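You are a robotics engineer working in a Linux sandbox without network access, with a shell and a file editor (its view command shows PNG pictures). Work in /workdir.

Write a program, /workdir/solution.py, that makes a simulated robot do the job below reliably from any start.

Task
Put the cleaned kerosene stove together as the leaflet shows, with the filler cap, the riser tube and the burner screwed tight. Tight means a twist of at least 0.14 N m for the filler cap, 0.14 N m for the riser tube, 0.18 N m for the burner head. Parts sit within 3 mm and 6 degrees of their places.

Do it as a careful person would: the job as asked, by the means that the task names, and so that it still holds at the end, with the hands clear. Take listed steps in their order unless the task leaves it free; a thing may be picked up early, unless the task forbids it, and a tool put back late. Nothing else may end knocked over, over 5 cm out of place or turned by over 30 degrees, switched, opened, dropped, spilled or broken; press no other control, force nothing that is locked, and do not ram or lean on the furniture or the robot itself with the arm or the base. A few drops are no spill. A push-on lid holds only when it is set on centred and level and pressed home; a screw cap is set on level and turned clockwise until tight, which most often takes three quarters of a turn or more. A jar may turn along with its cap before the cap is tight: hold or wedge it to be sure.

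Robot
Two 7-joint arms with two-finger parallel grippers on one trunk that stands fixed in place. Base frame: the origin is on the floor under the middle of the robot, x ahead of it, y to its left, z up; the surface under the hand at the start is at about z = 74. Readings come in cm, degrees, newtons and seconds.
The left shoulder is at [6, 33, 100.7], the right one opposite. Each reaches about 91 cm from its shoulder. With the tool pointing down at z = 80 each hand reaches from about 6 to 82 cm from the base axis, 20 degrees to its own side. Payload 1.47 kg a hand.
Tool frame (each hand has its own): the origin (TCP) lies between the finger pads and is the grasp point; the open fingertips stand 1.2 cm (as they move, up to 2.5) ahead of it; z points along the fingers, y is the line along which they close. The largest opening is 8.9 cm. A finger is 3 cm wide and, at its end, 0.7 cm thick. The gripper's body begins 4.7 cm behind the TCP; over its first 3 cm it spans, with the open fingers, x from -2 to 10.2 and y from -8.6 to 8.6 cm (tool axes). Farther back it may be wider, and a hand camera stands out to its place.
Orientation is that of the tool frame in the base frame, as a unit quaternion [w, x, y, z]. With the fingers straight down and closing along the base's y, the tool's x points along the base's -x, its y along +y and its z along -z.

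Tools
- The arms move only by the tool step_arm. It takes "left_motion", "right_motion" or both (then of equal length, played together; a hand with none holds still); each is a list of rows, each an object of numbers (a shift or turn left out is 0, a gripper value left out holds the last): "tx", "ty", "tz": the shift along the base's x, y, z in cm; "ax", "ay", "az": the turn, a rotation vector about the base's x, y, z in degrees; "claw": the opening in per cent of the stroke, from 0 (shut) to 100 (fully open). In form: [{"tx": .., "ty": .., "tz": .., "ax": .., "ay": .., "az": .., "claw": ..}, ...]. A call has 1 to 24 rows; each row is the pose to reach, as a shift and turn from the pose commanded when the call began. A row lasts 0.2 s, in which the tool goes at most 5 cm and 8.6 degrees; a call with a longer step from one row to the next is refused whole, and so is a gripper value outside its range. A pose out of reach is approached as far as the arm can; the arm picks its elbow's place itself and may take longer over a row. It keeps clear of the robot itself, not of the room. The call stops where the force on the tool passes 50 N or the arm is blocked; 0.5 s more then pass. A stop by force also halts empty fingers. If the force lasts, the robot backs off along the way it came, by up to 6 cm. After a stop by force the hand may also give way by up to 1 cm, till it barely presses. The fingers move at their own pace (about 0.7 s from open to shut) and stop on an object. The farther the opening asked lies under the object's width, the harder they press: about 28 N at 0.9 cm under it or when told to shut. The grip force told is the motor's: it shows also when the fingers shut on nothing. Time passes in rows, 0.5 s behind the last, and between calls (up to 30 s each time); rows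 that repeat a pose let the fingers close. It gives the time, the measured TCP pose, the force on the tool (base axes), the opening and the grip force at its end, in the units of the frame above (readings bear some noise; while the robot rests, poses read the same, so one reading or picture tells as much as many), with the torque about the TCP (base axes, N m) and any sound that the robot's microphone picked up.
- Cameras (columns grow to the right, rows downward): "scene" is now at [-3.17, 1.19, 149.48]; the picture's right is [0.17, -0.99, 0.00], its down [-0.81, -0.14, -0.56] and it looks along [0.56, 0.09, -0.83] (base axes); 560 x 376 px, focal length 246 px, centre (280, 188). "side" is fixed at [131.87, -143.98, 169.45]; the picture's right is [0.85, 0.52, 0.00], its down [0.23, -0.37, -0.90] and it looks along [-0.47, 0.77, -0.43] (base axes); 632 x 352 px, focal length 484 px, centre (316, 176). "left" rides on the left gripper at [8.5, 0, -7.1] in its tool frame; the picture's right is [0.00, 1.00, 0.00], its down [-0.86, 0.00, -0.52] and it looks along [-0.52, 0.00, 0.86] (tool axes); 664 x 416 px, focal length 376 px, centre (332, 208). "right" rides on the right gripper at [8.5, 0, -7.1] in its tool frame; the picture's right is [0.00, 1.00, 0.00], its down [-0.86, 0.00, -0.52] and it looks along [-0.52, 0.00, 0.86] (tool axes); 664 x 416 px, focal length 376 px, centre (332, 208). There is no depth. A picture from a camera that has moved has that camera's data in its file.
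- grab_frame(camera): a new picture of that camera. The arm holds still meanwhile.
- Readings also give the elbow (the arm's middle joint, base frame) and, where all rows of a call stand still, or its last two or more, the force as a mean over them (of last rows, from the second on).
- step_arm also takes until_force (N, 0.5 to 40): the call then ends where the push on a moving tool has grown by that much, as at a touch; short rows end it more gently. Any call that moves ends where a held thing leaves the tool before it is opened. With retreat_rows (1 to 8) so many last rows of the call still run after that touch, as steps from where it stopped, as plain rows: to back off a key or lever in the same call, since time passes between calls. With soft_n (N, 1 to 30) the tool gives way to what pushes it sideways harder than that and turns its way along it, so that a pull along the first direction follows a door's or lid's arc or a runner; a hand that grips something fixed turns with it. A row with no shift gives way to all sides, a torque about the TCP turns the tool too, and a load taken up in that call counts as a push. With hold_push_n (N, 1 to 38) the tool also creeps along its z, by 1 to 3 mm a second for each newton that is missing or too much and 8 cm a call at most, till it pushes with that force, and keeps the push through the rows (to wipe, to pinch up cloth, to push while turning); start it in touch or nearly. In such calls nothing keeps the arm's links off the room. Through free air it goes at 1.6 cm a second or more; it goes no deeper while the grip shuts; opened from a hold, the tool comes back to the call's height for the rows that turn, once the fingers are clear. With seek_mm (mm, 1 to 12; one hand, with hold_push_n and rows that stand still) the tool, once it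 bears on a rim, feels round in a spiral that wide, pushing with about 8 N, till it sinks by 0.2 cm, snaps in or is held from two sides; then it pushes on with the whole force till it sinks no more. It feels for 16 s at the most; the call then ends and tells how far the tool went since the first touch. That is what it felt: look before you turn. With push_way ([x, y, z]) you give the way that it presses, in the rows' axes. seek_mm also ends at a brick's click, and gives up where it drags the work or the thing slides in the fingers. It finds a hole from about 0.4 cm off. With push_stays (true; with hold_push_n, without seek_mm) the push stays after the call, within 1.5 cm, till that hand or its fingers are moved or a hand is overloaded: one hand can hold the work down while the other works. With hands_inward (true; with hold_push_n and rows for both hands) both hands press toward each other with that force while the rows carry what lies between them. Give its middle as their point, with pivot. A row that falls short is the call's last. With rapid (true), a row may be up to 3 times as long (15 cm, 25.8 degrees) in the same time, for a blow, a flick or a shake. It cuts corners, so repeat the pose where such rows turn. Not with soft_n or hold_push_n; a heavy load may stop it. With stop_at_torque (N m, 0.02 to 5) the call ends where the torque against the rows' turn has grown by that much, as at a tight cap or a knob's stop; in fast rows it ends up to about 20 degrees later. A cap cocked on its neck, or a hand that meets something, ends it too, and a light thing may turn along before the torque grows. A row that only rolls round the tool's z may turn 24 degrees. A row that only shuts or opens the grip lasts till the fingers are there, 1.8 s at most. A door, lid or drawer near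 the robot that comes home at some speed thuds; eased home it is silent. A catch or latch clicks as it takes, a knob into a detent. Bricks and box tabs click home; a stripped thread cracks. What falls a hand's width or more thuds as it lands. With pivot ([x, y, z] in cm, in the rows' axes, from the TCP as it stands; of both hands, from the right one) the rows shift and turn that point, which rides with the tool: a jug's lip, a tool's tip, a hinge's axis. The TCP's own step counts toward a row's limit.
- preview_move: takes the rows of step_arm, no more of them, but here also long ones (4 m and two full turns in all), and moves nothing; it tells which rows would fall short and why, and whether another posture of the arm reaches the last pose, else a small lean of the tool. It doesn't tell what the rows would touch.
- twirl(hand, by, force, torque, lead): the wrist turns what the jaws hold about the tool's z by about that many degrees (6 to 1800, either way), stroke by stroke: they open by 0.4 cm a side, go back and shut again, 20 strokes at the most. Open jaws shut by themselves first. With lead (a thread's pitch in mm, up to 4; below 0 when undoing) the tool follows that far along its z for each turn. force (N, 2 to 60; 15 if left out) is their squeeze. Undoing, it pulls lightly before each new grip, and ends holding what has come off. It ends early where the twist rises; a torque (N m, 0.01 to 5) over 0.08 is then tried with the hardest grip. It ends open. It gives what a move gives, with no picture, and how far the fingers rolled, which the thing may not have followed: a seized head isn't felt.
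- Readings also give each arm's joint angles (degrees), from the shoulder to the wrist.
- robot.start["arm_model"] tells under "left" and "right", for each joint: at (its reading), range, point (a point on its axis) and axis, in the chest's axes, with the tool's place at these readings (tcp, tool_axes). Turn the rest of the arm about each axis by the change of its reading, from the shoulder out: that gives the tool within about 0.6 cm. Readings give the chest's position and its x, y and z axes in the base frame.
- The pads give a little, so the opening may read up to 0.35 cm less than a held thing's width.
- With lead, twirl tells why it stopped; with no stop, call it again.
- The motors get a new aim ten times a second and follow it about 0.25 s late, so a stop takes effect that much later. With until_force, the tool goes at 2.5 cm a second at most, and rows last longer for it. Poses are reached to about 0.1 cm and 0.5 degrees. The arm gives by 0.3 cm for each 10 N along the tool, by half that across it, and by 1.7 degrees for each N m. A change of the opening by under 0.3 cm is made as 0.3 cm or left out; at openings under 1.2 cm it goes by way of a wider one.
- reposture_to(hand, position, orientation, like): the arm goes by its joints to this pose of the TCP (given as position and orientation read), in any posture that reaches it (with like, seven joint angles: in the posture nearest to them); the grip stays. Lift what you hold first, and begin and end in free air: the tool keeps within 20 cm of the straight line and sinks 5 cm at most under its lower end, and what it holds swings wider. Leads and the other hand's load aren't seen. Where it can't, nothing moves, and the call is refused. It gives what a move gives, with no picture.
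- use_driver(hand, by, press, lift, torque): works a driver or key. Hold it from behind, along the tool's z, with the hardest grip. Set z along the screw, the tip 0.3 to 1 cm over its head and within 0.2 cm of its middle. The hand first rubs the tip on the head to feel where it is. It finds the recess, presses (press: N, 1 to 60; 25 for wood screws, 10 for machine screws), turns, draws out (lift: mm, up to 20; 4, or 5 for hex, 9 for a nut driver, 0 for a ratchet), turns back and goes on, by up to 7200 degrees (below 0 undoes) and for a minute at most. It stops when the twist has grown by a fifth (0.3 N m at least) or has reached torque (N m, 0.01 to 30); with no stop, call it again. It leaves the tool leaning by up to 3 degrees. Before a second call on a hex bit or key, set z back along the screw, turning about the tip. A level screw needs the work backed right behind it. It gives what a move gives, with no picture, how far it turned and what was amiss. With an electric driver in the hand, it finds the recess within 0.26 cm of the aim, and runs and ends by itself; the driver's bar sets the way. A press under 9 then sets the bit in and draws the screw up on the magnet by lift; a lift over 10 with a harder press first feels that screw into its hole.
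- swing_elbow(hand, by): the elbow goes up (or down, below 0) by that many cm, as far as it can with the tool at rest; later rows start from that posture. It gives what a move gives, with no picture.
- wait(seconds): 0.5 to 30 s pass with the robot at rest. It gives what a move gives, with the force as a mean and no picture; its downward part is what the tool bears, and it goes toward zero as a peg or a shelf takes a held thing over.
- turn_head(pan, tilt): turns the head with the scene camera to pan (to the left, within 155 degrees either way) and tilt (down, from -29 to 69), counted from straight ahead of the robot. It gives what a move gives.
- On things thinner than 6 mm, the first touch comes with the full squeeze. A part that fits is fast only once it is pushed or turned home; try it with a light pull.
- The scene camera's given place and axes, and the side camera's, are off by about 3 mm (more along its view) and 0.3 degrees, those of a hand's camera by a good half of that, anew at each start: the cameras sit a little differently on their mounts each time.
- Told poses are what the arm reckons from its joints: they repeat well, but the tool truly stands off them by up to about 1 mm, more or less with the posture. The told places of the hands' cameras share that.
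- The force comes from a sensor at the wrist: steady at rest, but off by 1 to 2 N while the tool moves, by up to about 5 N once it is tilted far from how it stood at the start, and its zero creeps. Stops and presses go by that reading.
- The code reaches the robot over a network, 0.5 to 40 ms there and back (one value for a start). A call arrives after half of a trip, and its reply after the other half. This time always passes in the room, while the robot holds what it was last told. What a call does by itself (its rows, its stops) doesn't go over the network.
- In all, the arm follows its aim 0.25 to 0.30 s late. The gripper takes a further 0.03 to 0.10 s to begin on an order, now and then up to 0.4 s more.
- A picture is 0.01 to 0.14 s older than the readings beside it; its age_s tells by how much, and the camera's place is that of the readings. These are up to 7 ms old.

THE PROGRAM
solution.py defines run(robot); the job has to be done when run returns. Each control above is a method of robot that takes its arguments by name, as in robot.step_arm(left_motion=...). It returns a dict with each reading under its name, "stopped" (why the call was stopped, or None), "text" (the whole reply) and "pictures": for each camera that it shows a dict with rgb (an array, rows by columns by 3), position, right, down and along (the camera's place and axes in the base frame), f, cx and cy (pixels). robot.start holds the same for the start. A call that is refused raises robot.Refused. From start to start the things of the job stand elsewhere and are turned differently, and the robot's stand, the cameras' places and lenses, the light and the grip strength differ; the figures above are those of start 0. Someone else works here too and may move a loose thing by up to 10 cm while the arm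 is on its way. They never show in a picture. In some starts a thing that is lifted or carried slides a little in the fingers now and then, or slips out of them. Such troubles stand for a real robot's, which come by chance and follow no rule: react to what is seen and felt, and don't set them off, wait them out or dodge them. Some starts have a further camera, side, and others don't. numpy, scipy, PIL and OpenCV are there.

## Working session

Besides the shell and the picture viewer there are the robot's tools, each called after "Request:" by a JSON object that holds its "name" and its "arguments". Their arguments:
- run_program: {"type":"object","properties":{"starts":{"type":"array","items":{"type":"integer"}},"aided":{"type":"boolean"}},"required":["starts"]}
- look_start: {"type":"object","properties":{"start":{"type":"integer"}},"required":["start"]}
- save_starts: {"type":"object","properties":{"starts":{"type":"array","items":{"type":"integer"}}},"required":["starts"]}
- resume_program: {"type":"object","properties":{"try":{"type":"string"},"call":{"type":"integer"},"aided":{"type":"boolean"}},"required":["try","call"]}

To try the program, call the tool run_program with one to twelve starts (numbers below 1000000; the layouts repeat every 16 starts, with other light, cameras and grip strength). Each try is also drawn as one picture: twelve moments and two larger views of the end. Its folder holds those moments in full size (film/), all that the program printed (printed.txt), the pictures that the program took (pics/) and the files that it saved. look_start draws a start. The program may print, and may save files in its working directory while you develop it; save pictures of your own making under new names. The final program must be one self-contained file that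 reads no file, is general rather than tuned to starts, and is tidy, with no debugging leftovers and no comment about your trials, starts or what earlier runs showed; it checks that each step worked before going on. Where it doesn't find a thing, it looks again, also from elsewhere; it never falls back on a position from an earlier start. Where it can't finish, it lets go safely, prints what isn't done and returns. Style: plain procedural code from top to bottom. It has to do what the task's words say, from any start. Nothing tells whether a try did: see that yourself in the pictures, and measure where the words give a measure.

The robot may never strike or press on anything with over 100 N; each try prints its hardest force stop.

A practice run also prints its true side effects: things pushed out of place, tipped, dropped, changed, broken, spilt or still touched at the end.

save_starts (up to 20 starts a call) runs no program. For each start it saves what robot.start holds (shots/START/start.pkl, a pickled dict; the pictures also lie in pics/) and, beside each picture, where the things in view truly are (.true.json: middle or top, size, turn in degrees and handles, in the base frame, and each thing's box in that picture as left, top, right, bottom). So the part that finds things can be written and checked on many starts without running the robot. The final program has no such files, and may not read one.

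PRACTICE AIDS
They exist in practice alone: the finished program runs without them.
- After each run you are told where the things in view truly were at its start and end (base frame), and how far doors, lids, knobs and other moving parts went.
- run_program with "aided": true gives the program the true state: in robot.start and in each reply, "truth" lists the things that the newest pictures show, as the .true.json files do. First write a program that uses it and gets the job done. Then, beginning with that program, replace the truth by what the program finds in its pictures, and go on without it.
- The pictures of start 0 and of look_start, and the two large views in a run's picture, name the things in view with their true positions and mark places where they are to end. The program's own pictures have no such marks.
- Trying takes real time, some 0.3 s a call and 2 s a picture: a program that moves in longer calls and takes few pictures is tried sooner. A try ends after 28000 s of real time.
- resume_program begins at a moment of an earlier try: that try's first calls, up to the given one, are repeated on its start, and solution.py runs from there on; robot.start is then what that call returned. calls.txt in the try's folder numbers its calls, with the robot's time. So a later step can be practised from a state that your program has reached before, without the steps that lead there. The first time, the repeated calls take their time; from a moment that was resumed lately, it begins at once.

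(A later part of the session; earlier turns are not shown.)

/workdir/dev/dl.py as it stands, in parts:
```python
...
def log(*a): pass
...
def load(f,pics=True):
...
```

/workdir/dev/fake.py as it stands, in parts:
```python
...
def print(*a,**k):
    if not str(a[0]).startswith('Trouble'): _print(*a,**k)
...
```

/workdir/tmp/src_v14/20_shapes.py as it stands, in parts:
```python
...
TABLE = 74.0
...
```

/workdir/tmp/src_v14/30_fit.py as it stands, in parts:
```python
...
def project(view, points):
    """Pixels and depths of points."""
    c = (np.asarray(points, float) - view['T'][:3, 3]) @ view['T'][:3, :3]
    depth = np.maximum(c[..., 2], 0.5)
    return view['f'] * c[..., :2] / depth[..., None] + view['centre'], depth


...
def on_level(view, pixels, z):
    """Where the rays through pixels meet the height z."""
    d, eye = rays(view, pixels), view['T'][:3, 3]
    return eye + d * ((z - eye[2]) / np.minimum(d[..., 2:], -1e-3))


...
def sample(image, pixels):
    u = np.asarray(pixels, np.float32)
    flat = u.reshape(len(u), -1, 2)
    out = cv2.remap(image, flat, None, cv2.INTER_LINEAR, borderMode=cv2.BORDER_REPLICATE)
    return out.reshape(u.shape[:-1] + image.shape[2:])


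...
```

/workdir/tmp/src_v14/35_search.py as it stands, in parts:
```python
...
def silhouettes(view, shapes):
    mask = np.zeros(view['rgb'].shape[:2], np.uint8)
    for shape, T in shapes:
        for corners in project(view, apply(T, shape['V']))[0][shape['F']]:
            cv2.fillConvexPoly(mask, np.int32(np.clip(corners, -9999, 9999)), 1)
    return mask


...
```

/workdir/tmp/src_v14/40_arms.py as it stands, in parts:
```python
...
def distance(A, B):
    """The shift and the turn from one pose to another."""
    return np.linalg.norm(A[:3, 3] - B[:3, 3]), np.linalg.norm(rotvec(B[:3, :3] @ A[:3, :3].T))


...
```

View /workdir/tmp/a.png

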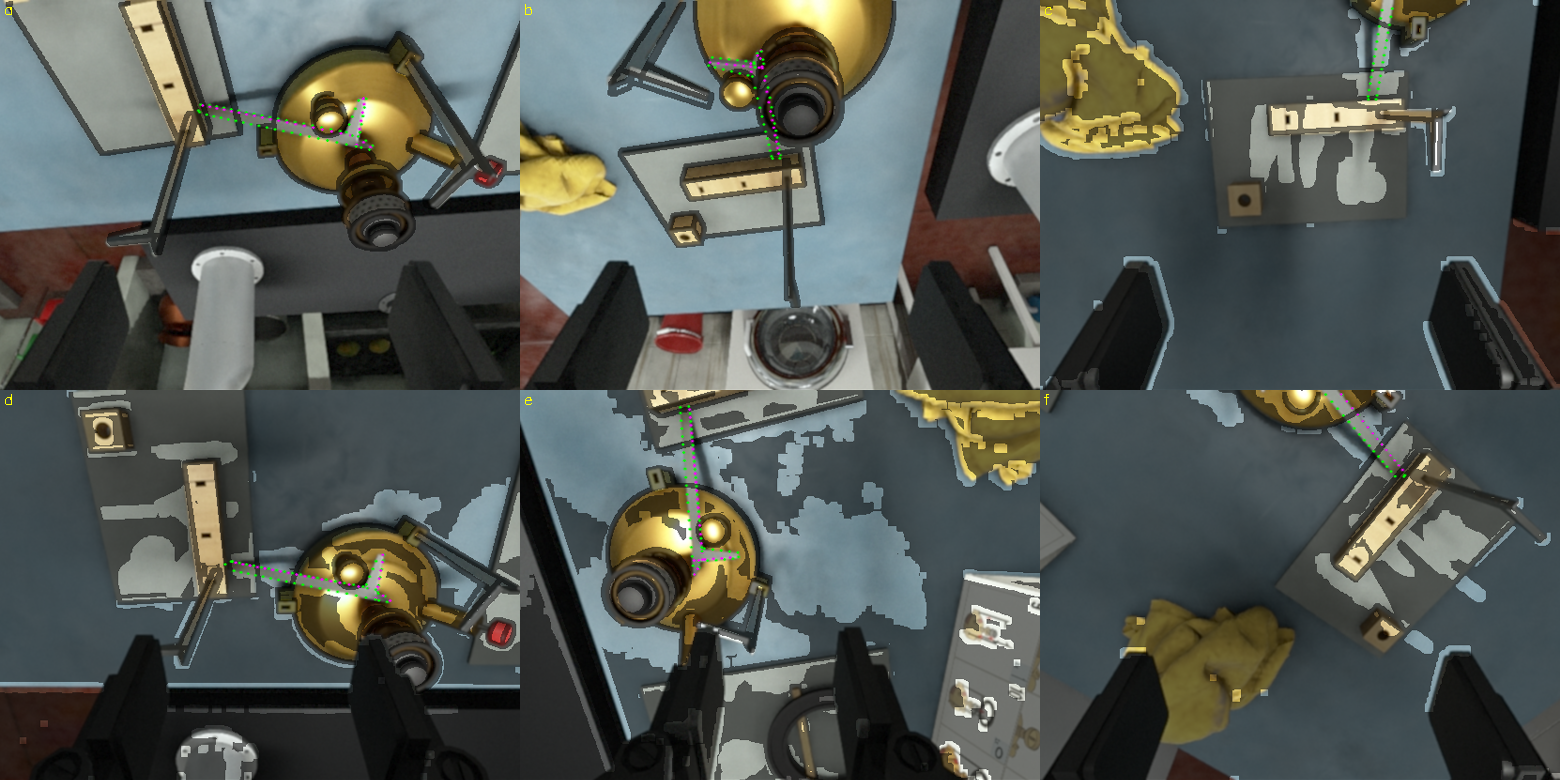

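```bash
cd /workdir; cat src/60_grasp.py src/65_nudge.py
```

```text
# ------------------------------------------------------------------ grasping

# Grips: the width, the height of the grip's middle, how far the fingertips reach beyond it,
# and by how much the tool may lean off the part's axis.
GRIPS = {'filler cap': [(2.86, 0.95, 0.5, (0,)), (2.86, 0.9, 0.3, (30, 45, 60, 75)), (2.86, 0.45, 0.15, (115, 130, 145))],
         'pump plunger': [(2.38, 6.45, 1.0, (0, 20, 40)), (2.38, 6.45, 0.25, (60, 75, 90, 115, 140))],
         'riser tube': [(2.64, 1.1, 0.65, (0,)), (2.64, 1.15, 0.4, (35, 65, 75, 90)), (2.64, 1.15, 0.1, (45, 55))],
         'spirit cup': [(5.38, 0.7, 0.45, (0,)), (5.38, 0.9, 0.3, (35, 50)), (5.38, 0.25, 0.15, (130, 145, 153))],
         'burner head': [(4.18, 4.15, 0.5, (0,)), (5.36, 3.35, 0.9, (20, 35, 50, 65, 90, 150)), (5.36, 3.1, 0.45, (115, 125, 135))],
         'flame ring': [(4.98, 1.1, 0.6, (0,)), (4.98, 1.2, 0.25, (20, 35, 50))],
         'flame cap': [(2.36, 1.75, 0.4, (0,)), (3.38, 1.1, 0.3, (30, 50, 65, 90, 125, 150))],
         'leg': [(0.48, 15.5, 1.9, (0, 20, 35)),
                 *((width, height, reach, leans) for height in (10, 6.5, 3, 13.5)
                   for width, reach, leans in ((0.98, 0.1, (90,)), (0.98, -0.97, (55, 125)), (0.48, 0.3, (90,)), (0.48, -0.7, (55, 125))))],
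         'pan ring': [(2.7, 0.55, 1.0, (0,)), (2.7, 0.55, 0.35, (0,))]}
PROBES = [(0, 0), (0, 0.08), (0, -0.08), (0.28, 0), (-0.28, 0), (0, 0.16), (0, -0.16), (0.28, 0.1), (-0.28, -0.1),
          (0.28, -0.1), (-0.28, 0.1), (0.55, 0), (-0.55, 0), (0, 0.25), (0, -0.25),
          (0.55, 0.1), (-0.55, -0.1), (0.55, -0.1), (-0.55, 0.1)]


def grasp(name, grip, lean, roll=0):
    """A tool pose in the part's frame: rolled about the part's axis and leaning off it about the jaws' line."""
    width, height, reach, _ = grip
    return (shift(0, 7.54 * (name == 'pan ring'), height) @ turn(Z, roll) @ turn(X, 180) @ turn(Y, lean)
            @ shift(0, 0, reach - fingertip(width)))


def grasps(name):
    """All grasps of a part as (awkwardness, tool pose, width), the easiest first.

    A grasp is awkward as far as it leans, or if it hides a leg's arm or the plunger's rod from the camera.
    A small part may also be taken by its ends, or with the edges of the fingers.
    """
    def hides(lean, roll):
        return name in LEGS and roll == 180 and abs(lean) < 45 or name == 'pump plunger' and 30 < lean < 70

    found = []
    for grip in GRIPS[kind(name)]:
        rolls = (0, 180) if name == 'pan ring' else (0,) if name in PROFILES else (0, 180) if grip[0] < 0.6 else (90, 270)
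        found += [(abs(lean) + 100 * hides(lean, roll), grasp(name, grip, lean, roll), grip[0])
                  for lean in sorted({side * lean for lean in grip[3] for side in (1, -1)}) for roll in rolls]
    if name in SMALL:
        length, (_, plain, width) = 2 * middle(name)[2], found[0]
        found += [(90, shift(0, 0, length / 2) @ turn(X, 90) @ shift(0, 0, 0.4 - fingertip(length)), length)]
        found += [(160, plain @ shift(aside, 0, 0), width) for aside in (0.9, -0.9)]
    return sorted(found, key=lambda f: f[0])


def alike(name, P):
    """The poses that differ from P only by a roll of a round part, and are worth trying."""
    if name not in PROFILES:
        return [P]
    level = frame(rot(Z, heading(P[:3, 2])) @ rot(Y, angle(P[:3, 2], Z)), P[:3, 3])
    return [level @ turn(Z, roll) for roll in range(0, 360, 15)]


def way_out(P):
    """The direction in which a part at P is lifted."""
    return P[:3, 2] if P[2, 2] > 0.7 else Z


def can_lift(hand, T, way, width, tree):
    return (all(clearance(shift(length * way) @ T, width, tree.data) > least for length, least in ((2, 0), (4, 0.3), (6, 0.8), (9, 0.8)))
            and posture(hand, shift(8.7 * way) @ T) is not None)


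def ways_to_hold(hand, name, P, G, width, tree, spares):
    """The ways in which the jaws can shut or open on a part at P with the grasp G, as (ease, pose, opening), the best first."""
    for spare in spares:
        ways = [(ease(hand, Q @ G, (width + spare, width), tree), Q) for Q in alike(name, P)]
        ways = [(merit + 0.1 * spare, Q, width + spare) for merit, Q in ways
                if merit is not None and can_lift(hand, Q @ G, way_out(P), width, tree)]
        if ways:
            return sorted(ways, key=lambda way: -way[0])
    return []


def workable(name, P, choices, trees, spares=(2.0, 1.4, 0.9, 0.6)):
    """Those of the choices (hand, number of the grasp) that work on a part at P, each with its ways."""
    every = grasps(name)
    found = {(hand, k): ways_to_hold(hand, name, P, *every[k][1:], trees[hand], spares) for hand, k in choices}
    return {choice: ways for choice, ways in found.items() if ways}


def sideways(name, G):
    """Whether the grasp G is one for a lying leg."""
    return name in LEGS and G[2, 2] > -0.7


def top_grasps(name, hand, goal, tree):
    """The numbers of the plain grasps at a leg's top with which the hand can put it at goal."""
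    return [k for _, k in workable(name, goal, [(hand, k) for k in range(5)], {hand: tree}, [0.8])]


def endings(name, goal, choices, trees):
    """The options that put a part at goal. A leg that is held from the side, square and low, gets there by the other hand."""
    every = grasps(name)
    found = workable(name, goal, [(hand, k) for hand, k in choices if not sideways(name, every[k][1])], trees, [0.8])
    low = [(hand, k) for hand, k in choices if name in LEGS and abs(every[k][1][2, 2]) < 0.1 and every[k][1][2, 3] < 11]
    for hand in HANDS if low else ():
        if top_grasps(name, hand, goal, trees[hand]):
            found.update({(giver, k): [(every[k][1][2, 3] / 30 - 0.8,)] for giver, k in low if giver != hand})
    return found


def best_plan(name, takes, puts):
    """The best of the options that serve both to take a part and to put it; its merit is -9 if there is none."""
    plans = [{'merit': -9}]
    for hand, k in sorted(takes.keys() & puts.keys()):
        (awkward, G, width), (merit, P, opening), ways = grasps(name)[k], takes[hand, k][0], puts[hand, k]
        plans.append({'merit': merit + ways[0][0] + 0.02 * min(len(ways), 5) - awkward / 300 - 0.3 * STATE['tried'][name, hand, k],
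                      'hand': hand, 'number': k, 'pose': P, 'grasp': G, 'width': width, 'opening': opening})
    return max(plans, key=lambda plan: plan['merit'])


def free_spots(name, cloud):
    """A few spots with even ground and room for the part, amid the things that stand on the table."""
    corners = np.vstack([apply(POSES[thing], SHAPES[thing]['V'])[:, :2] for thing in ('tank', *PLATES)])
    spots = TOP[Delaunay(corners).find_simplex(TOP) >= 0][::3]
    size = 3 if name in LEGS else np.ptp(SHAPES[name]['V'], axis=0).max() / 2 + 0.5
    rim = np.array([rot(Z, a) @ X * size for a in range(0, 360, 30)])
    even = np.ptp(ground(np.c_[spots, 0 * spots[:, 0]][:, None] + rim), axis=1) == 0
    room = cloud.query(spots)[0]
    merit = np.minimum(room, 10) - np.linalg.norm(spots - centre_of(name)[:2], axis=1) / 20
    chosen = []
    for i in np.argsort(-merit):
        if even[i] and room[i] > size + 0.5 and all(np.linalg.norm(spots[i] - spot) > 7 for spot in chosen):
            chosen.append(spots[i])
    return chosen[:5]


def places_to_lay(name):
    """Poses in which the part can be set down for a while, the most upright first."""
    points = things(name)
    cloud = cKDTree(points[points[:, 2] > TABLE + PLATE + 0.3, :2])
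    spots = free_spots(name, cloud)
    steady = rests('leg')[:2] if name in LEGS else [rest for rest in rests(name) if rest[2, 2] > -0.6]
    places = [laid(name, spot, rot(Z, yaw) @ rest) for rest in steady for spot in spots
              for yaw in range(0, 360, 360 if rest[2, 2] > 0.99 else 45)]
    slots = [POSES['rack'] @ slot for leg, slot in zip(LEGS, RACK_SLOTS) if leg == name]
    return [P for P in places if cloud.query(apply(P, POINTS[kind(name)])[:, :2])[0].min() > 0.8] + slots


def stopovers(name, places, takes, finals, trees):
    """Yields (merit, plan, place) for the places where the part can be laid and then be taken better, or is at least more upright."""
    for place in places:
        plan = best_plan(name, takes, workable(name, place, takes, trees, [0.8]))
        if plan['merit'] > -5:
            then = best_plan(name, workable(name, place, finals, trees, [1.4]), finals)
            if then['merit'] > -5 or place[2, 2] > POSES[name][2, 2] + 0.4:
                yield plan['merit'] + then['merit'] + place[2, 2], plan, place


def route(name, goal):
    """A plan that brings the part to goal, or else to a place where it is laid down and taken anew.

    Returns the plan and that place, or None for either. If the hand cannot get low enough, the place is just above the ground.
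    """
    trees = {hand: surroundings(hand, name) for hand in HANDS}
    for most, good in ((0, 0.6), (180, -5)):
        choices = [(hand, k) for hand in HANDS for k, (awkward, _, _) in enumerate(grasps(name)) if awkward <= most]
        takes = workable(name, POSES[name], choices, trees)
        plan = best_plan(name, takes, endings(name, goal, takes, trees))
        if plan['merit'] > good:
            return plan, None
    finals = endings(name, goal, choices, trees)
    for above in (0, 0.35):
        routes = list(islice(stopovers(name, [shift(0, 0, above) @ P for P in places_to_lay(name)], takes, finals, trees), 12))
        if routes:
            return max(routes, key=lambda way: way[0])[1:]
    return None, None


def take(name, plan):
    """Picks a part up, or takes it from the other hand, after a last look at it from just before the grasp."""
    hand, P, G, width = plan['hand'], plan['pose'], plan['grasp'], plan['width']
    go(hand, P @ G @ shift(0, 0, -5), min(plan['opening'] + 1, STROKE))
    view = look(hand)
    spread = [0.15, 0.15, 0.15, 0.7, 0.7, 0.01 if name in PROFILES else 1]
    T, support = polish(name, P, among(name, [view]), 0.25 * view['T'][:3, :2].T, spread, (7, 4, 2.5, 2))
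    log('  last look', round(support, 2), T[:3, 3] - P[:3, 3], round(distance(T, P)[1], 1))
    if support < 0.2:
        raise Trouble('the %s is no longer where it was seen' % name)
    move(hand, T @ G @ shift(0, 0, -3.5), opening=plan['opening'])
    deeper = 0.3 * sideways(name, G)   # a lying leg is so flat that the fingertips must touch the ground
    move(hand, T @ G @ shift(0, 0, deeper), 1.0, until_force=4)
    reached = distance(tool(hand), T @ G @ shift(0, 0, deeper / 2))[0] < 0.3
    if reached:
        set_gap(hand, max(width - 1.0, 0))
    log('took', name, reached, gap(hand), width, (np.linalg.inv(T @ G) @ tool(hand))[:3, 3])
    if not reached or abs(gap(hand) - width) > 0.4:
        set_gap(hand, plan['opening'])
        move(hand, T @ G @ shift(0, 0, -5))
        raise Trouble('the fingers missed the %s' % name)
    grip = np.linalg.inv(tool(hand)) @ T
    grip[1, 3] -= apply(grip @ G, [0, 0, 2])[1]
    STATE[hand].update({'load': name, 'grip': grip, 'held at': gap(hand)})
    STATE['taken'].add(name)
    if STATE[other(hand)]['load'] == name:
        let_go(other(hand))
    move(hand, shift(6 * way_out(T)) @ tool(hand))


def pinch(hand):
    """The middle of where the pads touch the load, in the tool's frame."""
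    points = apply(STATE[hand]['grip'], POINTS[kind(STATE[hand]['load'])])
    pad = [1.5, 9, fingertip(gap(hand)) - 0.1]
    away = gap(hand) / 2 - np.abs(points[:, 1]) + np.maximum(np.c_[np.abs(points[:, :2]), points[:, 2]] - pad, 0).sum(1)
    return np.average(points, 0, np.exp((away.min() - away) / 0.1)) * [1, 0, 1]


def end_shown(view, points):
    """How clearly the picture shows an edge where the points end toward its top, and none short of that."""
    pixels = project(view, points)[0]
    end = pixels[pixels[:, 1] < pixels[:, 1].min() + 1].mean(0)
    there, before = (edge_peaks(view, end + [[0, back]], np.array([[0, -1.0]]), reach)[1].max() for back, reach in ((0, 2.5), (13, 9)))
    return there - before


def in_hand(hand, view):
    """Measures how the load sits in the fingers, where it may have slid or swung. Returns the share of its edges that are seen.

    A fit that hides some of the edges counts for less, and one that meets the small end of a leg's foot for more.
    """
    name, grip, pads = STATE[hand]['load'], STATE[hand]['grip'], shift(pinch(hand))
    shape = SHAPES[kind(name)]
    seen = {**view, 'T': STATE[hand]['mount'], 'hiders': [(hider, np.eye(4)) for hider, _ in view['hiders'][:2]]}
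    own = {**shape, 'V': apply(np.linalg.inv(pads) @ grip, shape['V']), 'N': shape['N'] @ grip[:3, :3].T}
    down, step = -view['tool'][2, :3] * [1, 0, 1], min(10, 50 / np.ptp(own['V'], axis=0).max())
    spread = [0.12, 0.05, 0.3, 1, 0.5, 1] if name in LEGS else [0.12, 0.05, 0.12, 4 if name == 'pan ring' else 1, 3, 1]
    usual, fits = max(len(outline(seen, own, pads)[0]), 150), []
    for k in sorted(range(-10, 11), key=abs):
        for slide in np.arange(0, slack(name) + 0.1, 0.5):
            T, support = fit(own, shift(down * slide) @ pads @ turn(Y, step * k), [seen], spread, (8, 4, 2.5, 2))
            shown = min(len(outline(seen, own, T)[0]) / usual, 1)
            foot = end_shown(seen, apply(T, own['V'])) if name in LEGS else 0
            fits.append((support * np.sqrt(shown) + 0.13 * foot + 0.05 * (k == 0) + 0.015 * (k == slide == 0), support, T))
        _, support, T = max(fits, key=lambda f: f[0])
        if k >= 2 and support > 0.35:
            break
    log('in hand', round(support, 2), T[:3, 3] - pads[:3, 3], rotvec(T[:3, :3]))
    STATE[hand]['grip'] = T @ np.linalg.inv(pads) @ grip
    view['hiders'][2] = (shape, view['tool'] @ STATE[hand]['grip'])
    if wrong_way_round(name, STATE[hand]['grip'], [seen]):
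        STATE[hand]['grip'] = reversed_cap(STATE[hand]['grip'])
        raise Trouble('the %s is the wrong way round' % name)
    return support


def carry_to(hand, P):
    """The tool pose that puts the load at P."""
    return P @ np.linalg.inv(STATE[hand]['grip'])


def ways_to_put(hand, goal):
    name, G = STATE[hand]['load'], np.linalg.inv(STATE[hand]['grip'])
    return [way[1] for way in ways_to_hold(hand, name, goal, G, gap(hand) + 0.1, surroundings(hand), [0.7])]


def let_go(hand):
    name = STATE[hand]['load']
    POSES[name], STATE[hand]['load'] = tool(hand) @ STATE[hand]['grip'], None
    set_gap(hand, gap(hand) + 0.9)
    move(hand, tool(hand) @ shift(0, 0, -5))


def hand_over(hand):
    """Holds a leg, which it has by the side, aslant in free air for the other hand to take by the top. Returns that hand."""
    name, taker, tree, meetings = STATE[hand]['load'], other(hand), cKDTree(things()), []
    _, G, width = grasps(name)[min(top_grasps(name, taker, seat(name), surroundings(taker)), default=0)]
    for x, y, z, yaw, roll in np.mgrid[38:55:8, -20:21:10, 86:101:7, 0:360:30, 0:360:90].reshape(5, -1).T:
        P = frame(rot(Z, yaw) @ rot(Y, 45) @ rot(Z, roll), (x, y, z)) @ shift(0, 0, -10)
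        T = carry_to(hand, P)
        giving = ease(hand, T, [3], tree) if angle(T[:3, 2], -Z) < 60 and room_at(hand, T, 3, tree, True) > 2.2 else None
        if giving is not None:
            taking = ease(taker, P @ G, (width + 3, width), cKDTree(np.r_[tree.data, arm_points(hand, posture(hand, T), 3)]))
            if taking is not None:
                meetings.append((giving + taking - z / 200, T))
    if not meetings:
        raise Trouble('there is no room to hand the %s over' % name)
    engage(hand)
    log('meeting', len(meetings), round(max(m[0] for m in meetings), 2))
    go(hand, max(meetings, key=lambda meeting: meeting[0])[1])
    in_hand(hand, look(hand))
    take(name, {'hand': taker, 'pose': tool(hand) @ STATE[hand]['grip'], 'grasp': G, 'width': width, 'opening': width + 2})
    return taker


def load_from(hand, goal):
    """Where the load is, in the goal's frame."""
    return (np.linalg.inv(goal) @ tool(hand) @ STATE[hand]['grip'])[:3, 3]


def lower(hand, goal, force, beyond):
    """Lowers the load along the goal's axis till it meets the force or is so far beyond. Returns its height above the goal."""
    move(hand, carry_to(hand, goal @ shift(0, 0, -beyond)), 0.4, until_force=force)
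    log('  lowered', round(load_from(hand, goal)[2], 2))
    return load_from(hand, goal)[2]


def probe(hand, goal, entry):
    """Lowers a long part into its hole, trying a little aside as long as it meets the rim. Returns whether it went in.

    A part that meets no bottom has gone past the hole.
    """
    for dx, dy in PROBES:
        aside = goal @ shift(dx, dy, 0)
        move(hand, carry_to(hand, aside @ shift(0, 0, max(load_from(hand, goal)[2], entry) + 0.4)))
        height = lower(hand, aside, 3, 1.2)
        if 0.6 < height < entry - 0.3:
            height = lower(hand, aside, 8, 1.2)
        if height < entry - 1:
            return -1 < height < entry - 2
    return False


def feel(hand, goal):
    """Lowers a round part onto its seat, feeling round for the way in if it meets the rim. Returns whether it went in."""
    beyond = 0.15 if STATE[hand]['load'] == 'pan ring' else 0.6
    move(hand, carry_to(hand, goal @ shift(0, 0, load_from(hand, goal)[2])))
    if lower(hand, goal, 7, beyond) > 0.22:
        play(hand, [row()] * 4, hold_push_n=9, seek_mm=4, push_way=(-goal[:3, 2]).tolist())
        log('seek', load_from(hand, goal))
    x, y, height = load_from(hand, goal)
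    return height <= 0.22 or lower(hand, goal @ shift(x, y, 0), 7, beyond) <= 0.22


def insert(hand, goal, entry):
    """Brings the load straight down to the goal, which it begins to enter at the height entry, and lets go."""
    name = STATE[hand]['load']
    above = carry_to(hand, goal @ shift(0, 0, entry + slack(name) + 1))
    if np.linalg.norm(load_from(hand, goal)[:2]) > 2 or distance(tool(hand), above)[1] > 10:
        go(hand, above)
    if not (probe(hand, goal, entry) if entry > 2 else feel(hand, goal)):
        move(hand, shift(goal[:3, 2] * (entry + 2)) @ tool(hand))
        raise Trouble('the %s did not go in' % name)
    let_go(hand)


def lay_down(hand, places):
    """Sets the load down gently at the first of the places that the hand can reach."""
    name = STATE[hand]['load']
    engage(hand)
    for place in places:
        for P in ways_to_put(hand, shift(0, 0, 0.35) @ place)[:1]:
            in_rack = name in LEGS and P[2, 2] > 0.9
            go(hand, carry_to(hand, shift(0, 0, 8 if in_rack else 4) @ P))
            in_hand(hand, look(hand))
            if in_rack:
                return insert(hand, place, 3)
            move(hand, carry_to(hand, shift(0, 0, -1.3) @ P), 0.4, until_force=3)
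            return let_go(hand)
    raise Trouble('there is no place to lay the %s down' % name)
# ----------------------------------------------------- parts in a tight spot

SHUT = 0.2


def ways_into_the_open(name):
    """The level shifts that a part is free to make, each with a merit for the room that it gains and the middle that it nears."""
    points, others = apply(POSES[name], POINTS[kind(name)][::4]), things(name)
    tree = cKDTree(others[others[:, 2] > points[:, 2].min() + 0.4])

    def room(way, most):
        return np.minimum(tree.query(points + way, distance_upper_bound=most)[0], most).mean()

    ways = [rot(Z, a) @ X * length for a in range(0, 360, 20) for length in (3, 6)]
    return [(room(way, 5) + room(way + 10 * Z, 12) - np.linalg.norm((centre_of(name) + way)[:2] - (45, 0)) / 3, way)
            for way in ways if all(room(way * share, 1) > room(0, 1) - 0.02 for share in np.linspace(0, 1, 8))]


def behind(points, target, R, way):
    """The tool pose, turned by R, from which the lowest edge of the shut fingers goes the way to the target and meets the points."""
    edge = np.r_[-np.clip(5 * R[2, :2], -1, 1) * (1.55, 0.8), fingertip(SHUT)]
    poses = [frame(R, target - R @ edge - back * unit(way)) for back in np.arange(0, 12, 0.4)]
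    return next((T for P, T in zip(poses, poses[1:]) if clearance(P, SHUT, points) > 0), None)


def plan_push(name):
    """Chooses a hand, a tool pose behind a part, and a push from there that brings the part into the open."""
    chance, points, pushes = np.random.default_rng(), apply(POSES[name], POINTS[kind(name)]), []
    trees, crowd = {hand: surroundings(hand, name) for hand in HANDS}, cKDTree(things())
    for merit, way in ways_into_the_open(name):
        for lean, azimuth, roll, up in chance.uniform(0, (60, 360, 360, 1), (80, 4)):
            target = (centre_of(name) + chance.choice(points)) / 2
            target[2] = max(points[:, 2].min(), TABLE) + 0.25 + up * np.ptp(points[:, 2]) / 3
            aside = np.linalg.norm(np.cross(target - centre_of(name), unit(way))[2])
            pushes.append((merit - lean / 20 - aside / 2, way, target, rot(Z, azimuth) @ rot(Y, 180 - lean) @ rot(Z, roll)))
    for _, way, target, R in sorted(pushes, key=lambda push: -push[0]):
        T = behind(points, target, R, way)
        for hand in HANDS if T is not None else ():
            if all(ease(hand, shift(share * way) @ T, [SHUT], trees[hand] if share else crowd) is not None for share in (0, 1, 0.5)):
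                return hand, T, way
    raise Trouble('there is no way to take the %s' % name)


def nudge(name):
    """Pushes a part that cannot be taken where it lies into the open. It has to be looked for afterward."""
    hand, T, way = plan_push(name)
    log('push', hand, T[:3, 3], T[:3, 2], way)
    engage(hand)
    set_gap(hand, SHUT)
    go(hand, T @ shift(0, 0, -5))
    move(hand, shift(0, 0, -0.3) @ T, 1.0, until_force=3)
    start = tool(hand)
    if distance(start, T)[0] < 0.6:
        move(hand, shift(way + 0.1 * Z) @ start, 0.5, until_force=3)
    STATE['fallen'][name] = [], shift(tool(hand)[:3, 3] - start[:3, 3]) @ POSES[name]
    STATE['lost'].add(name)
    move(hand, shift(-0.4 * unit(way)) @ tool(hand) @ shift(0, 0, -5))
```

```bash
cd /workdir; cat src/70_mount.py
```

```text
# ------------------------------------------------------------------ mounting

ORDER = ('filler cap', 'pump plunger', 'riser tube', 'spirit cup', 'burner head', 'flame ring', 'flame cap', *LEGS, 'pan ring')
RISER = CENTRE_NECK @ shift(0, 0, 0.05)
BURNER = RISER @ shift(0, 0, 3.68)
# For each part: its place in the tank's frame, how far above that it first meets what takes it,
# and how far above that it comes to rest when it is only set on.
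SEATS = {'filler cap': (FILLER_NECK, 1.0, 0.52), 'pump plunger': (PUMP_MOUTH @ shift(0, 0, -3.96), 3.96, 0),
         'riser tube': (RISER, 0.95, 0.48), 'spirit cup': (RISER @ shift(0, 0, 3.4), 1.29, 0),
         'burner head': (BURNER, 1.01, 0.42), 'flame ring': (BURNER @ shift(0, 0, 3.48), 1.4, 0),
         'flame cap': (BURNER @ shift(0, 0, 4.2), 0.7, 0), 'pan ring': (shift(0, 0, 19.22), 1.41, 0),
         **{name: (place @ shift(0, 0, -3.5), 3.5, 0) for name, place in zip(LEGS, SOCKETS)}}
TWISTS = {'filler cap': 0.14, 'riser tube': 0.14, 'burner head': 0.18}
PITCH = 0.15


def seat(name):
    return POSES['tank'] @ SEATS[name][0]


def rest_on_seat(name):
    return seat(name) @ shift(0, 0, SEATS[name][2])


def lookout(hand, name, P, rolls):
    """A tool pose that holds the load above P, turned by one of the rolls, with the seat in the picture; None if there is none.

    One from which the fingers hide nearly all of the stove is the last resort.
    """
    entry, rest = SEATS[name][1:]
    hover = entry - rest + np.clip(0.8 + 1.6 * np.abs(SHAPES[kind(name)]['V'][:, 1]).max(), slack(name) + 1, 5.5)
    tree, stove, blind = cKDTree(obstacles(hand)), stove_shape(), []
    for ahead, back in ((0, 0), (0, 3), (4, 6), (-4, 6), (8, 9), (-8, 9)):
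        for roll in rolls:
            T = carry_to(hand, P @ turn(Z, roll) @ shift(0, 0, hover)) @ shift(ahead, 0, -back)
            view = {**STATE['overview'][0], 'T': T @ STATE[hand]['mount'], 'hiders': in_the_way(hand, T)}
            x, y, depth = apply(np.linalg.inv(view['T']) @ seat(name), [0, 0, entry])
            if abs(x) < 0.7 * depth and abs(y) < 0.42 * depth and room_at(hand, T, gap(hand), tree) > 0.9 and not mishaps(hand, T):
                q = posture(hand, T)
                if q is not None and arm_clearance(hand, q, tree) > 1:
                    if len(outline(view, stove, POSES['tank'])[0]) > 60:
                        return T
                    blind.append(T)
    return blind[0] if blind else None


def aim(hand, name):
    """Hovers over the seat and looks at it and the load from two sides. Returns the pose at which the load will rest."""
    for _ in range(3):
        engage(hand)
        ways, views = ways_to_put(hand, rest_on_seat(name)), []
        for rolls in ((70, -70, 45, -45, 25, -25), (0,)) if ways else ():
            T = lookout(hand, name, ways[0], rolls)
            if T is not None:
                go(hand, T)
                views.append(look(hand))
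                if in_hand(hand, views[-1]) < 0.22:
                    raise Trouble('the %s is not seen in the fingers' % name)
        if not views:
            raise Trouble('the %s cannot be brought to its place as it is held' % name)
        place = np.linalg.inv(POSES['tank']) @ ways[0]
        if find_stove(views):
            return POSES['tank'] @ place
        seek_stove()
    raise Trouble('the place of the %s was not found' % name)


def put(hand, name):
    """Sets the load onto its seat and lets go."""
    goal = aim(hand, name)
    insert(hand, goal, SEATS[name][1] - SEATS[name][2])
    POSES[name] = goal
    STATE['mounted'].append(name)


def sits(name):
    """Whether a part was last seen straight and centred on its seat, and no higher than when it is set on."""
    off = np.linalg.inv(seat(name)) @ POSES[name]
    askew = angle(off[:3, 2], Z) if name in PROFILES else distance(off, np.eye(4))[1]
    centred, raised = np.linalg.norm(off[:2, 3]) < (0.2 if name == 'pan ring' else 0.32), off[2, 3] - SEATS[name][2]
    log('CHECK', name, off[:3, 3], round(askew, 1))
    return centred and -1.5 < raised <= 0.3 and askew <= (5.5 if raised > 0 else 9)


def inspect(name, views):
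    """Checks by sight that a part sits on its seat. Returns how high above it."""
    place = np.linalg.inv(POSES['tank']) @ POSES[name]
    if not find_stove(views, name):
        seek_stove()
        raise Trouble('the stove has been moved')
    expected = POSES['tank'] @ place
    POSES[name], support = refit(name, expected, views)
    log('  support', round(support, 2))
    if not sits(name) or support < (0.38 if name in LEGS else 0.25):
        STATE['mounted'].remove(name)
        raise Trouble('the %s does not sit in its place' % name)
    height = (np.linalg.inv(seat(name)) @ POSES[name])[2, 3]
    if name in PROFILES:
        POSES[name] = expected
    return height


def holds(hand, tree):
    """The ways to hold the tank by a leg's socket or by the empty pump tube, as (ease, tool pose, width)."""
    ways = []
    for roll in (0, 180):
        for lean in (5, 15, 25, 35, 50, 65):
            tip = shift(0.6 - 1.544 * np.cos(np.radians(lean)), 0, -1.7) @ turn(Y, -lean) @ turn(X, 180) @ turn(Z, roll)
            ways += [(place @ tip @ shift(0, 0, -fingertip(1.2)), 1.2) for place in SOCKETS]
    if 'pump plunger' not in STATE['mounted']:
        ways += [(PUMP_MOUTH @ grasp('tank', (2.14, -0.9, 0.7, ()), lean, roll), 2.14)
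                 for lean in (-40, 0, 40) for roll in range(0, 360, 45)]
    ways = [(ease(hand, POSES['tank'] @ T, (width + 1.8, width + 0.5), tree), POSES['tank'] @ T, width) for T, width in ways]
    return [way for way in ways if way[0] is not None]


def plan_turning(name):
    """Chooses the hand that turns a part, its first grasp, how far it can turn, and how the other hand holds the tank."""
    grip, tree, plans = GRIPS[name][0], cKDTree(things(name)), []
    turned = [grasp(name, grip, 0, -roll) for roll in range(0, 360, 15)]
    for hand in HANDS:
        merits = [ease(hand, seat(name) @ G, (grip[0] + 0.9, grip[0]), tree) for G in turned]
        usable = [(k, seat(name) @ G, posture(hand, seat(name) @ G)) for k, G in enumerate(turned) if merits[k] is not None]
        for merit, hold, width in holds(other(hand), tree):
            arm, scores = cKDTree(arm_points(other(hand), posture(other(hand), hold), width + 1.8)), np.full(len(turned), -9.0)
            for k, T, q in usable:
                room = min(arm_clearance(hand, q, arm), *(clearance(shift(0, 0, up) @ T, grip[0] + 2, arm.data) for up in (0, 6, 14)))
                scores[k] = merits[k] + 0.1 * min(room, 3) if room > 1.2 else -9
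            for steps in (12, 10, 8, 6, 4):
                least = np.min([np.roll(scores, -k) for k in range(steps + 1)], 0)
                plans.append((merit + least.max() + steps / 20, hand, turned[np.argmax(least)], 15 * steps, hold, width))
    best = max(plans, key=lambda plan: plan[0], default=[-9])
    if best[0] < -5:
        raise Trouble('the tank cannot be held while the %s is turned' % name)
    log('turning', round(best[0], 2), best[1], round(heading((seat(name) @ best[2])[:3, 0])), best[3], best[4][:3, 3], best[4][:3, 2], best[5])
    return best[1:]


def hold_tank(hand, T, width):
    """Shuts the hand on the tank at T, after a look at the tank from close by."""
    engage(hand)
    own = np.linalg.inv(POSES['tank']) @ T
    go(hand, T @ shift(0, 0, -5), width + 4)
    if not find_stove([look(hand)]):
        seek_stove()
        raise Trouble('the stove has been moved')
    T = POSES['tank'] @ own
    move(hand, T @ shift(0, 0, -3), opening=width + 1.8)
    STATE[hand]['holds tank'] = True
    move(hand, T, 1.0, until_force=4)
    set_gap(hand, width - 0.9)
    if abs(gap(hand) - width) > 0.4:
        raise Trouble('the fingers missed the tank')


def release_tank(hand):
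    set_gap(hand, gap(hand) + 1.8)
    move(hand, tool(hand) @ shift(0, 0, -5))
    STATE[hand]['holds tank'] = False


def twist(hand):
    return reading(hand, 'wrist_torque')[2]


def roll_tool(hand, degrees, pace, **options):
    """Rolls the tool about its own z at pace degrees a row; clockwise from above. Returns why it was stopped, or None."""
    shares = np.linspace(0, 1, int(abs(degrees) / pace) + 2)[1:]
    return play(hand, [row(spin=tool(hand)[:3, 2] * degrees * share) for share in shares], **options)['stopped']


def stroke(hand, span, pace, wanted):
    """Turns what the jaws hold clockwise by span, or till it resists with the wanted twist.

    Returns how far it went and the twist that it met.
    """
    start, zero, felt = tool(hand), twist(hand), [0.0]
    resisted = roll_tool(hand, span, pace, stop_at_torque=0.1)
    while resisted and distance(start, tool(hand))[1] < span + 5 and np.mean(felt[-2:]) < wanted and felt[-1] < 1.15 * wanted:
        play(hand, [row(spin=(0, 0, -2))] * 2)
        felt.append(twist(hand) - zero)
        resisted = len(felt) < 20 and max(felt[-3:]) > 0.05
    log('   twist', np.array(felt[1:]))
    return distance(start, tool(hand))[1], max(np.mean(felt[-2:]), felt[-1] / 1.15)


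def tighten(name):
    """Screws a part that sits on its stud tight, stroke by stroke, while the other hand holds the tank."""
    hand, G, span, *hold = plan_turning(name)
    width, wanted, views, met = GRIPS[name][0][0], 1.4 * TWISTS[name], [], [0]
    hold_tank(other(hand), *hold)
    for aside in (-min(span, 90), 0):
        go(hand, seat(name) @ shift(0, 0, 6) @ turn(Z, aside) @ G, width + 2)
        views.append(look(hand))
    inspect(name, views)
    height = (np.linalg.inv(seat(name)) @ POSES[name])[2, 3]
    move(hand, seat(name) @ shift(0, 0, height + 2) @ G, opening=width + 0.9)
    while height > -0.5 and len(met) < 30 and met[-1] < wanted and sum(felt > 1.1 * TWISTS[name] for felt in met) < 3:
        move(hand, seat(name) @ shift(0, 0, max(height, 0)) @ G)
        set_gap(hand, width - 1)
        if abs(gap(hand) - width) > 0.4:
            break
        free = height - PITCH * span / 360 > SEATS[name][2] - 0.36
        turned, felt = stroke(hand, span if free else min(span, 135), 20 if free else 6, wanted)
        height, met = height - PITCH * turned / 360, met + [felt]
        POSES[name] = seat(name) @ shift(0, 0, max(height, 0))
        set_gap(hand, width + 0.9)
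        if felt < wanted:
            roll_tool(hand, -turned, 22)
    set_gap(hand, width + 0.9)
    move(hand, shift(0, 0, 6) @ tool(hand))
    engage(other(hand))
    release_tank(other(hand))
    log('tightened', name, np.array(met), 'height', round(height, 2))
    if max(met) < 1.1 * TWISTS[name]:
        raise Trouble('the %s is not tight' % name)
    POSES[name] = seat(name)


def pick_up(name):
    """Finds a part and takes it so that it can be put in its place, if need be after pushing it or setting it down anew.

    Returns the hand, or None if the part has fallen into its place, where the fingers cannot get at it.
    """
    for _ in range(6):
        sight(name)
        plan, place = route(name, rest_on_seat(name))
        if plan is None and sits(name):
            STATE['mounted'].append(name)
            return None
        if plan is None:
            nudge(name)
            continue
        log('plan', plan['hand'], round(plan['merit'], 2), plan['width'], round(plan['opening'], 1), 'tilt', round(angle((plan['pose'] @ plan['grasp'])[:3, 2], -Z)), 'lean', grasps(name)[plan['number']][0], place is not None)
        STATE['tried'][name, plan['hand'], plan['number']] += 1
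        engage(plan['hand'])
        take(name, plan)
        if place is None:
            return plan['hand']
        lay_down(plan['hand'], [place] + places_to_lay(name))
    raise Trouble('the %s could not be taken in a way that suits its place' % name)


def mount(name):
    """Takes a part, from wherever it is, to its place on the stove, fixes it there and checks it."""
    hand = next((hand for hand in HANDS if STATE[hand]['load'] == name), None)
    if not hand and name not in STATE['mounted']:
        hand = pick_up(name)
    if hand:
        put(hand_over(hand) if sideways(name, STATE[hand]['grip']) else hand, name)
        checkpoint('put ' + name)
    if name in TWISTS:
        tighten(name)
    if inspect(name, look_at(name)) > 0.3:
        raise Trouble('the %s is not home' % name)
    checkpoint('done ' + name)
```

```bash
cd /workdir; export OMP_NUM_THREADS=1
cat > tmp/w2.py <<'P'
exec(open('/workdir/dev/dl.py').read())
fs=['040_start206/drop0471.pkl']+[f[14:] for f in sorted(glob.glob('/workdir/runs/03[3-9]*/drop*.pkl'))[::9]]
for f in fs:
    d=load(f,False)
    if len(d['views'])<10: continue
    d,V,B=load(f); out=[]
    for view,before in zip(V[2:10],B):
        pixels = np.moveaxis(np.indices(view['fresh'].shape)[::-1], 0, -1)
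        old = sample(before['rgb'], project(before, on_level(view, pixels, TABLE))[0])
        a,b=(np.log(x.mean(2)+80).astype(np.float32) for x in (view['rgb'],old))
        m=1-cv2.dilate(silhouettes(view,view['hiders']),np.ones((15,15)))
        s,r=cv2.phaseCorrelate(a[:250],b[:250],cv2.createHanningWindow((664,250),cv2.CV_32F))
        out.append('%.1f,%.1f(%.1fmm)'%(*s,10*distance(view['T'],before['T'])[0]))
    print(f,*out)
P
python3 tmp/w2.py; sed -n 1,259p src/50_travel.py | grep -n "def \|\"\"\"" 
```

```text
040_start206/drop0471.pkl -0.3,1.6(1.4mm) -0.2,1.8(2.5mm) -1.9,1.1(2.9mm) -1.5,-1.2(0.9mm) 1.2,0.1(3.9mm) -0.7,-0.4(3.1mm) -0.9,-0.2(3.1mm) 0.6,0.2(1.2mm)
033_start146/drop0072.pkl 0.6,0.3(1.0mm) 0.3,-0.2(0.6mm) 0.5,0.1(0.9mm) 0.5,0.2(0.4mm) 0.7,0.0(0.9mm) 0.4,0.2(1.0mm) 0.3,-0.1(0.6mm) 0.3,0.0(1.1mm)
033_start147/drop0361.pkl 0.8,-0.1(1.2mm) 0.8,0.5(0.8mm) -0.0,0.5(0.8mm) 0.7,0.0(0.8mm) 1.0,-1.2(2.7mm) 0.4,-0.1(0.9mm) 0.5,0.1(1.1mm) 0.6,0.1(1.0mm)
033_start148/drop0628.pkl 0.6,-0.1(1.2mm) -0.0,0.6(0.6mm) -1.2,-1.4(1.0mm) 0.8,-0.1(0.6mm) 0.6,-0.0(1.4mm) 0.2,0.0(1.2mm) 0.7,0.0(1.2mm) 0.5,-0.1(1.0mm)
034_start146/drop0072.pkl 0.3,-0.3(1.5mm) 0.6,0.0(0.5mm) 0.2,0.3(0.2mm) 0.3,-0.1(1.1mm) 0.7,0.2(0.6mm) 0.7,0.0(1.3mm) 0.5,0.2(0.3mm) 0.8,-0.1(1.0mm)
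034_start156/drop0075.pkl 0.6,0.6(1.2mm) 1.1,-0.2(0.6mm) 0.7,-0.1(0.6mm) 0.4,0.2(0.5mm) 0.7,0.1(1.8mm) 0.3,0.1(0.7mm) 0.4,0.1(0.8mm) 0.6,-0.0(1.5mm)
039_start1/drop0501.pkl 1.3,-0.1(1.0mm) 0.9,-1.0(0.5mm) 0.6,0.5(0.6mm) 0.2,-0.2(0.8mm) 3.0,-3.1(1.9mm) -1.5,-1.5(1.0mm) -0.3,-1.4(0.6mm) 3.6,0.2(1.6mm)
039_start1/drop0671.pkl 1.5,-0.4(1.2mm) 0.8,-0.7(0.8mm) 0.7,0.7(0.6mm) 0.3,0.4(0.4mm) 2.4,-2.1(1.5mm) -1.8,-1.9(0.8mm) -0.6,0.7(1.6mm) 3.3,0.1(1.3mm)
039_start1/drop0955.pkl 0.4,-0.8(0.7mm) 1.6,-1.1(0.8mm) 0.8,0.5(0.6mm) 0.1,-0.6(0.4mm) 2.7,-3.2(1.4mm) -1.8,-1.6(0.8mm) -1.0,1.3(0.5mm) 3.6,0.1(1.2mm)
039_start14/drop0256.pkl 0.8,-0.1(0.5mm) 0.5,0.1(0.4mm) 0.8,0.3(1.0mm) 0.8,-0.0(0.6mm) 0.6,-0.0(1.3mm) 0.5,0.2(1.0mm) 0.6,0.1(0.5mm) 0.4,0.2(1.2mm)
039_start14/drop1014.pkl 0.8,0.2(1.0mm) 0.8,-0.5(0.7mm) 1.7,0.7(0.4mm) 0.6,0.0(0.6mm) 0.5,0.1(1.3mm) 0.5,0.1(1.1mm) 0.6,0.0(0.4mm) 0.5,-0.1(0.2mm)
039_start196/drop0485.pkl 0.5,-0.0(0.9mm) -0.1,0.4(0.6mm) 0.1,-1.0(1.2mm) 1.1,0.4(0.8mm) 0.5,-0.1(1.2mm) 0.5,0.1(0.6mm) 0.3,0.0(1.0mm) 0.5,-0.1(1.1mm)
039_start196/drop0797.pkl 0.6,-0.2(0.5mm) 0.2,0.9(0.6mm) -0.9,1.3(0.5mm) 0.5,-0.2(0.5mm) 0.3,-0.1(1.6mm) 0.6,0.1(1.3mm) 0.2,0.0(1.0mm) 0.5,-0.0(1.4mm)
039_start2/drop0576.pkl 1.0,-0.6(0.9mm) 0.2,0.2(0.3mm) -5.4,1.7(1.1mm) 0.6,-0.1(0.8mm) 0.1,0.2(2.0mm) 0.0,0.3(1.1mm) 0.4,0.0(0.6mm) 0.4,-0.0(1.1mm)
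039_start8/drop0312.pkl 0.5,-0.2(1.5mm) -0.4,0.8(0.2mm) -1.1,-1.2(0.6mm) 1.2,-0.2(0.9mm) 0.6,0.1(1.7mm) 0.5,0.2(1.3mm) 0.5,0.2(1.1mm) 0.4,0.1(1.4mm)
039_start8/drop0708.pkl 0.6,0.4(1.6mm) 0.8,-0.2(0.7mm) -1.2,-1.6(0.8mm) 0.6,0.5(0.5mm) 1.0,-0.0(0.8mm) 0.4,-0.0(0.9mm) 0.6,-0.0(1.2mm) 0.4,-0.1(1.7mm)
039_start8/drop0978.pkl 0.9,0.2(1.3mm) 0.8,0.8(0.2mm) -1.1,-1.8(0.9mm) 0.6,0.4(0.7mm) 0.8,-0.2(1.6mm) 0.6,-0.0(1.5mm) 0.6,-0.0(0.9mm) 0.0,0.2(0.4mm)
039_start8/drop1135.pkl 0.8,-0.1(1.2mm) -0.2,5.8(0.7mm) -1.1,-1.7(0.8mm) 0.5,0.4(0.8mm) 0.4,0.0(0.9mm) 0.8,-0.1(0.9mm) 0.7,0.1(0.5mm) 0.3,-0.2(0.8mm)
039_start8/drop1286.pkl 1.0,0.1(0.1mm) 0.7,0.7(1.6mm) -1.2,-1.8(0.6mm) 0.5,0.5(0.7mm) 0.7,-0.1(0.6mm) 0.4,-0.1(1.4mm) 0.4,0.0(0.9mm) 0.2,0.0(1.1mm)
039_start8/drop1499.pkl 0.9,0.3(1.1mm) 0.5,0.7(0.5mm) -1.1,-1.6(0.5mm) 0.5,0.4(1.0mm) 0.6,-0.1(0.3mm) 0.4,-0.2(1.1mm) 0.5,0.1(1.1mm) 0.2,-0.1(0.6mm)
039_start9/drop0289.pkl 0.4,0.2(0.7mm) 0.2,-0.1(0.5mm) 0.9,-0.9(0.9mm) 0.8,0.6(0.3mm) 0.6,-0.0(1.1mm) 0.4,0.2(0.9mm) 0.7,0.0(0.6mm) 0.3,0.3(0.9mm)
039_start9/drop0726.pkl 0.4,0.1(1.0mm) 2.2,0.6(0.4mm) -0.1,1.9(0.4mm) -0.3,-0.6(0.5mm) 0.3,0.0(0.9mm) 0.5,0.4(1.0mm) 0.5,-0.0(0.9mm) 0.5,0.1(1.3mm)
9:def hand_points(T, opening):
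14:def arm_points(hand, q, opening):
15:    """Points on the hand and the arm for the joint angles q."""
23:def things(*but):
24:    """Points on all that is on the table, but for the named things."""
29:def obstacles(hand):
30:    """Points on what the hand must keep clear of: the things, the other arm and its load."""
36:def surroundings(hand, *but):
37:    """A search tree of what the hand must keep clear of once the other one is parked, but for the named things."""
41:def clearance(T, opening, points):
42:    """How far the hand at T is from the points and the table, beyond a margin for each of its parts."""
51:def arm_clearance(hand, q, tree):
52:    """How far the forearm and the wrist are from the things, the table and the other shoulder's column."""
60:def mishaps(hand, T):
61:    """How often the hand has failed to get to a pose like T."""
65:def slack(name):
66:    """How far a part may slide in the fingers."""
70:def room_at(hand, T, opening, tree, sliding=False):
71:    """The clearance of the hand and its load, if asked also after a slide."""
80:def ease(hand, T, openings, tree):
81:    """How well the hand can work at T, with room around and above it and the wrist far from its stops.
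84:    """
101:def room_between(hand, a, b, tree):
102:    """The least clearance of the arm, the hand and its load on the way between two postures; it gives up under 0.8.
105:    """
122:def exits(hand, T, opening, tree, q=None):
123:    """Poses straight above T, and from a tight spot also aslant, as far as there is room and reach.
126:    """
141:def detours(hand, A, B):
142:    """Lists of (pose, posture) to pass between A and B: none, one aside, or two with the fingers down to unwind the wrist."""
154:def roundabout(hand, rises, falls, tree):
155:    """A way from one of the rises to one of the falls, through postures picked at random in free air; None if there is none."""
179:def clear_ways(hand, T, opening, tree, lowest):
180:    """Yields ways to T that go up, across, perhaps by a detour, and down, as lists of (pose, posture).
183:    """
207:def jump(hand, T, q, splits=3):
208:    """Takes the arm by its joints to T, in shorter stages if the robot refuses. Returns whether it got there."""
220:def glide(hand, T, tree):
221:    """Takes the tool straight to T, if there is room and reach and it need not turn far. Returns whether it got there."""
230:def go(hand, T, opening=None):
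231:    """Takes the tool to T over or round what is in the way, and sets the opening before it comes down."""
251:def park(hand):
256:def engage(hand):
257:    """Makes room for the hand by putting the other one aside."""
```

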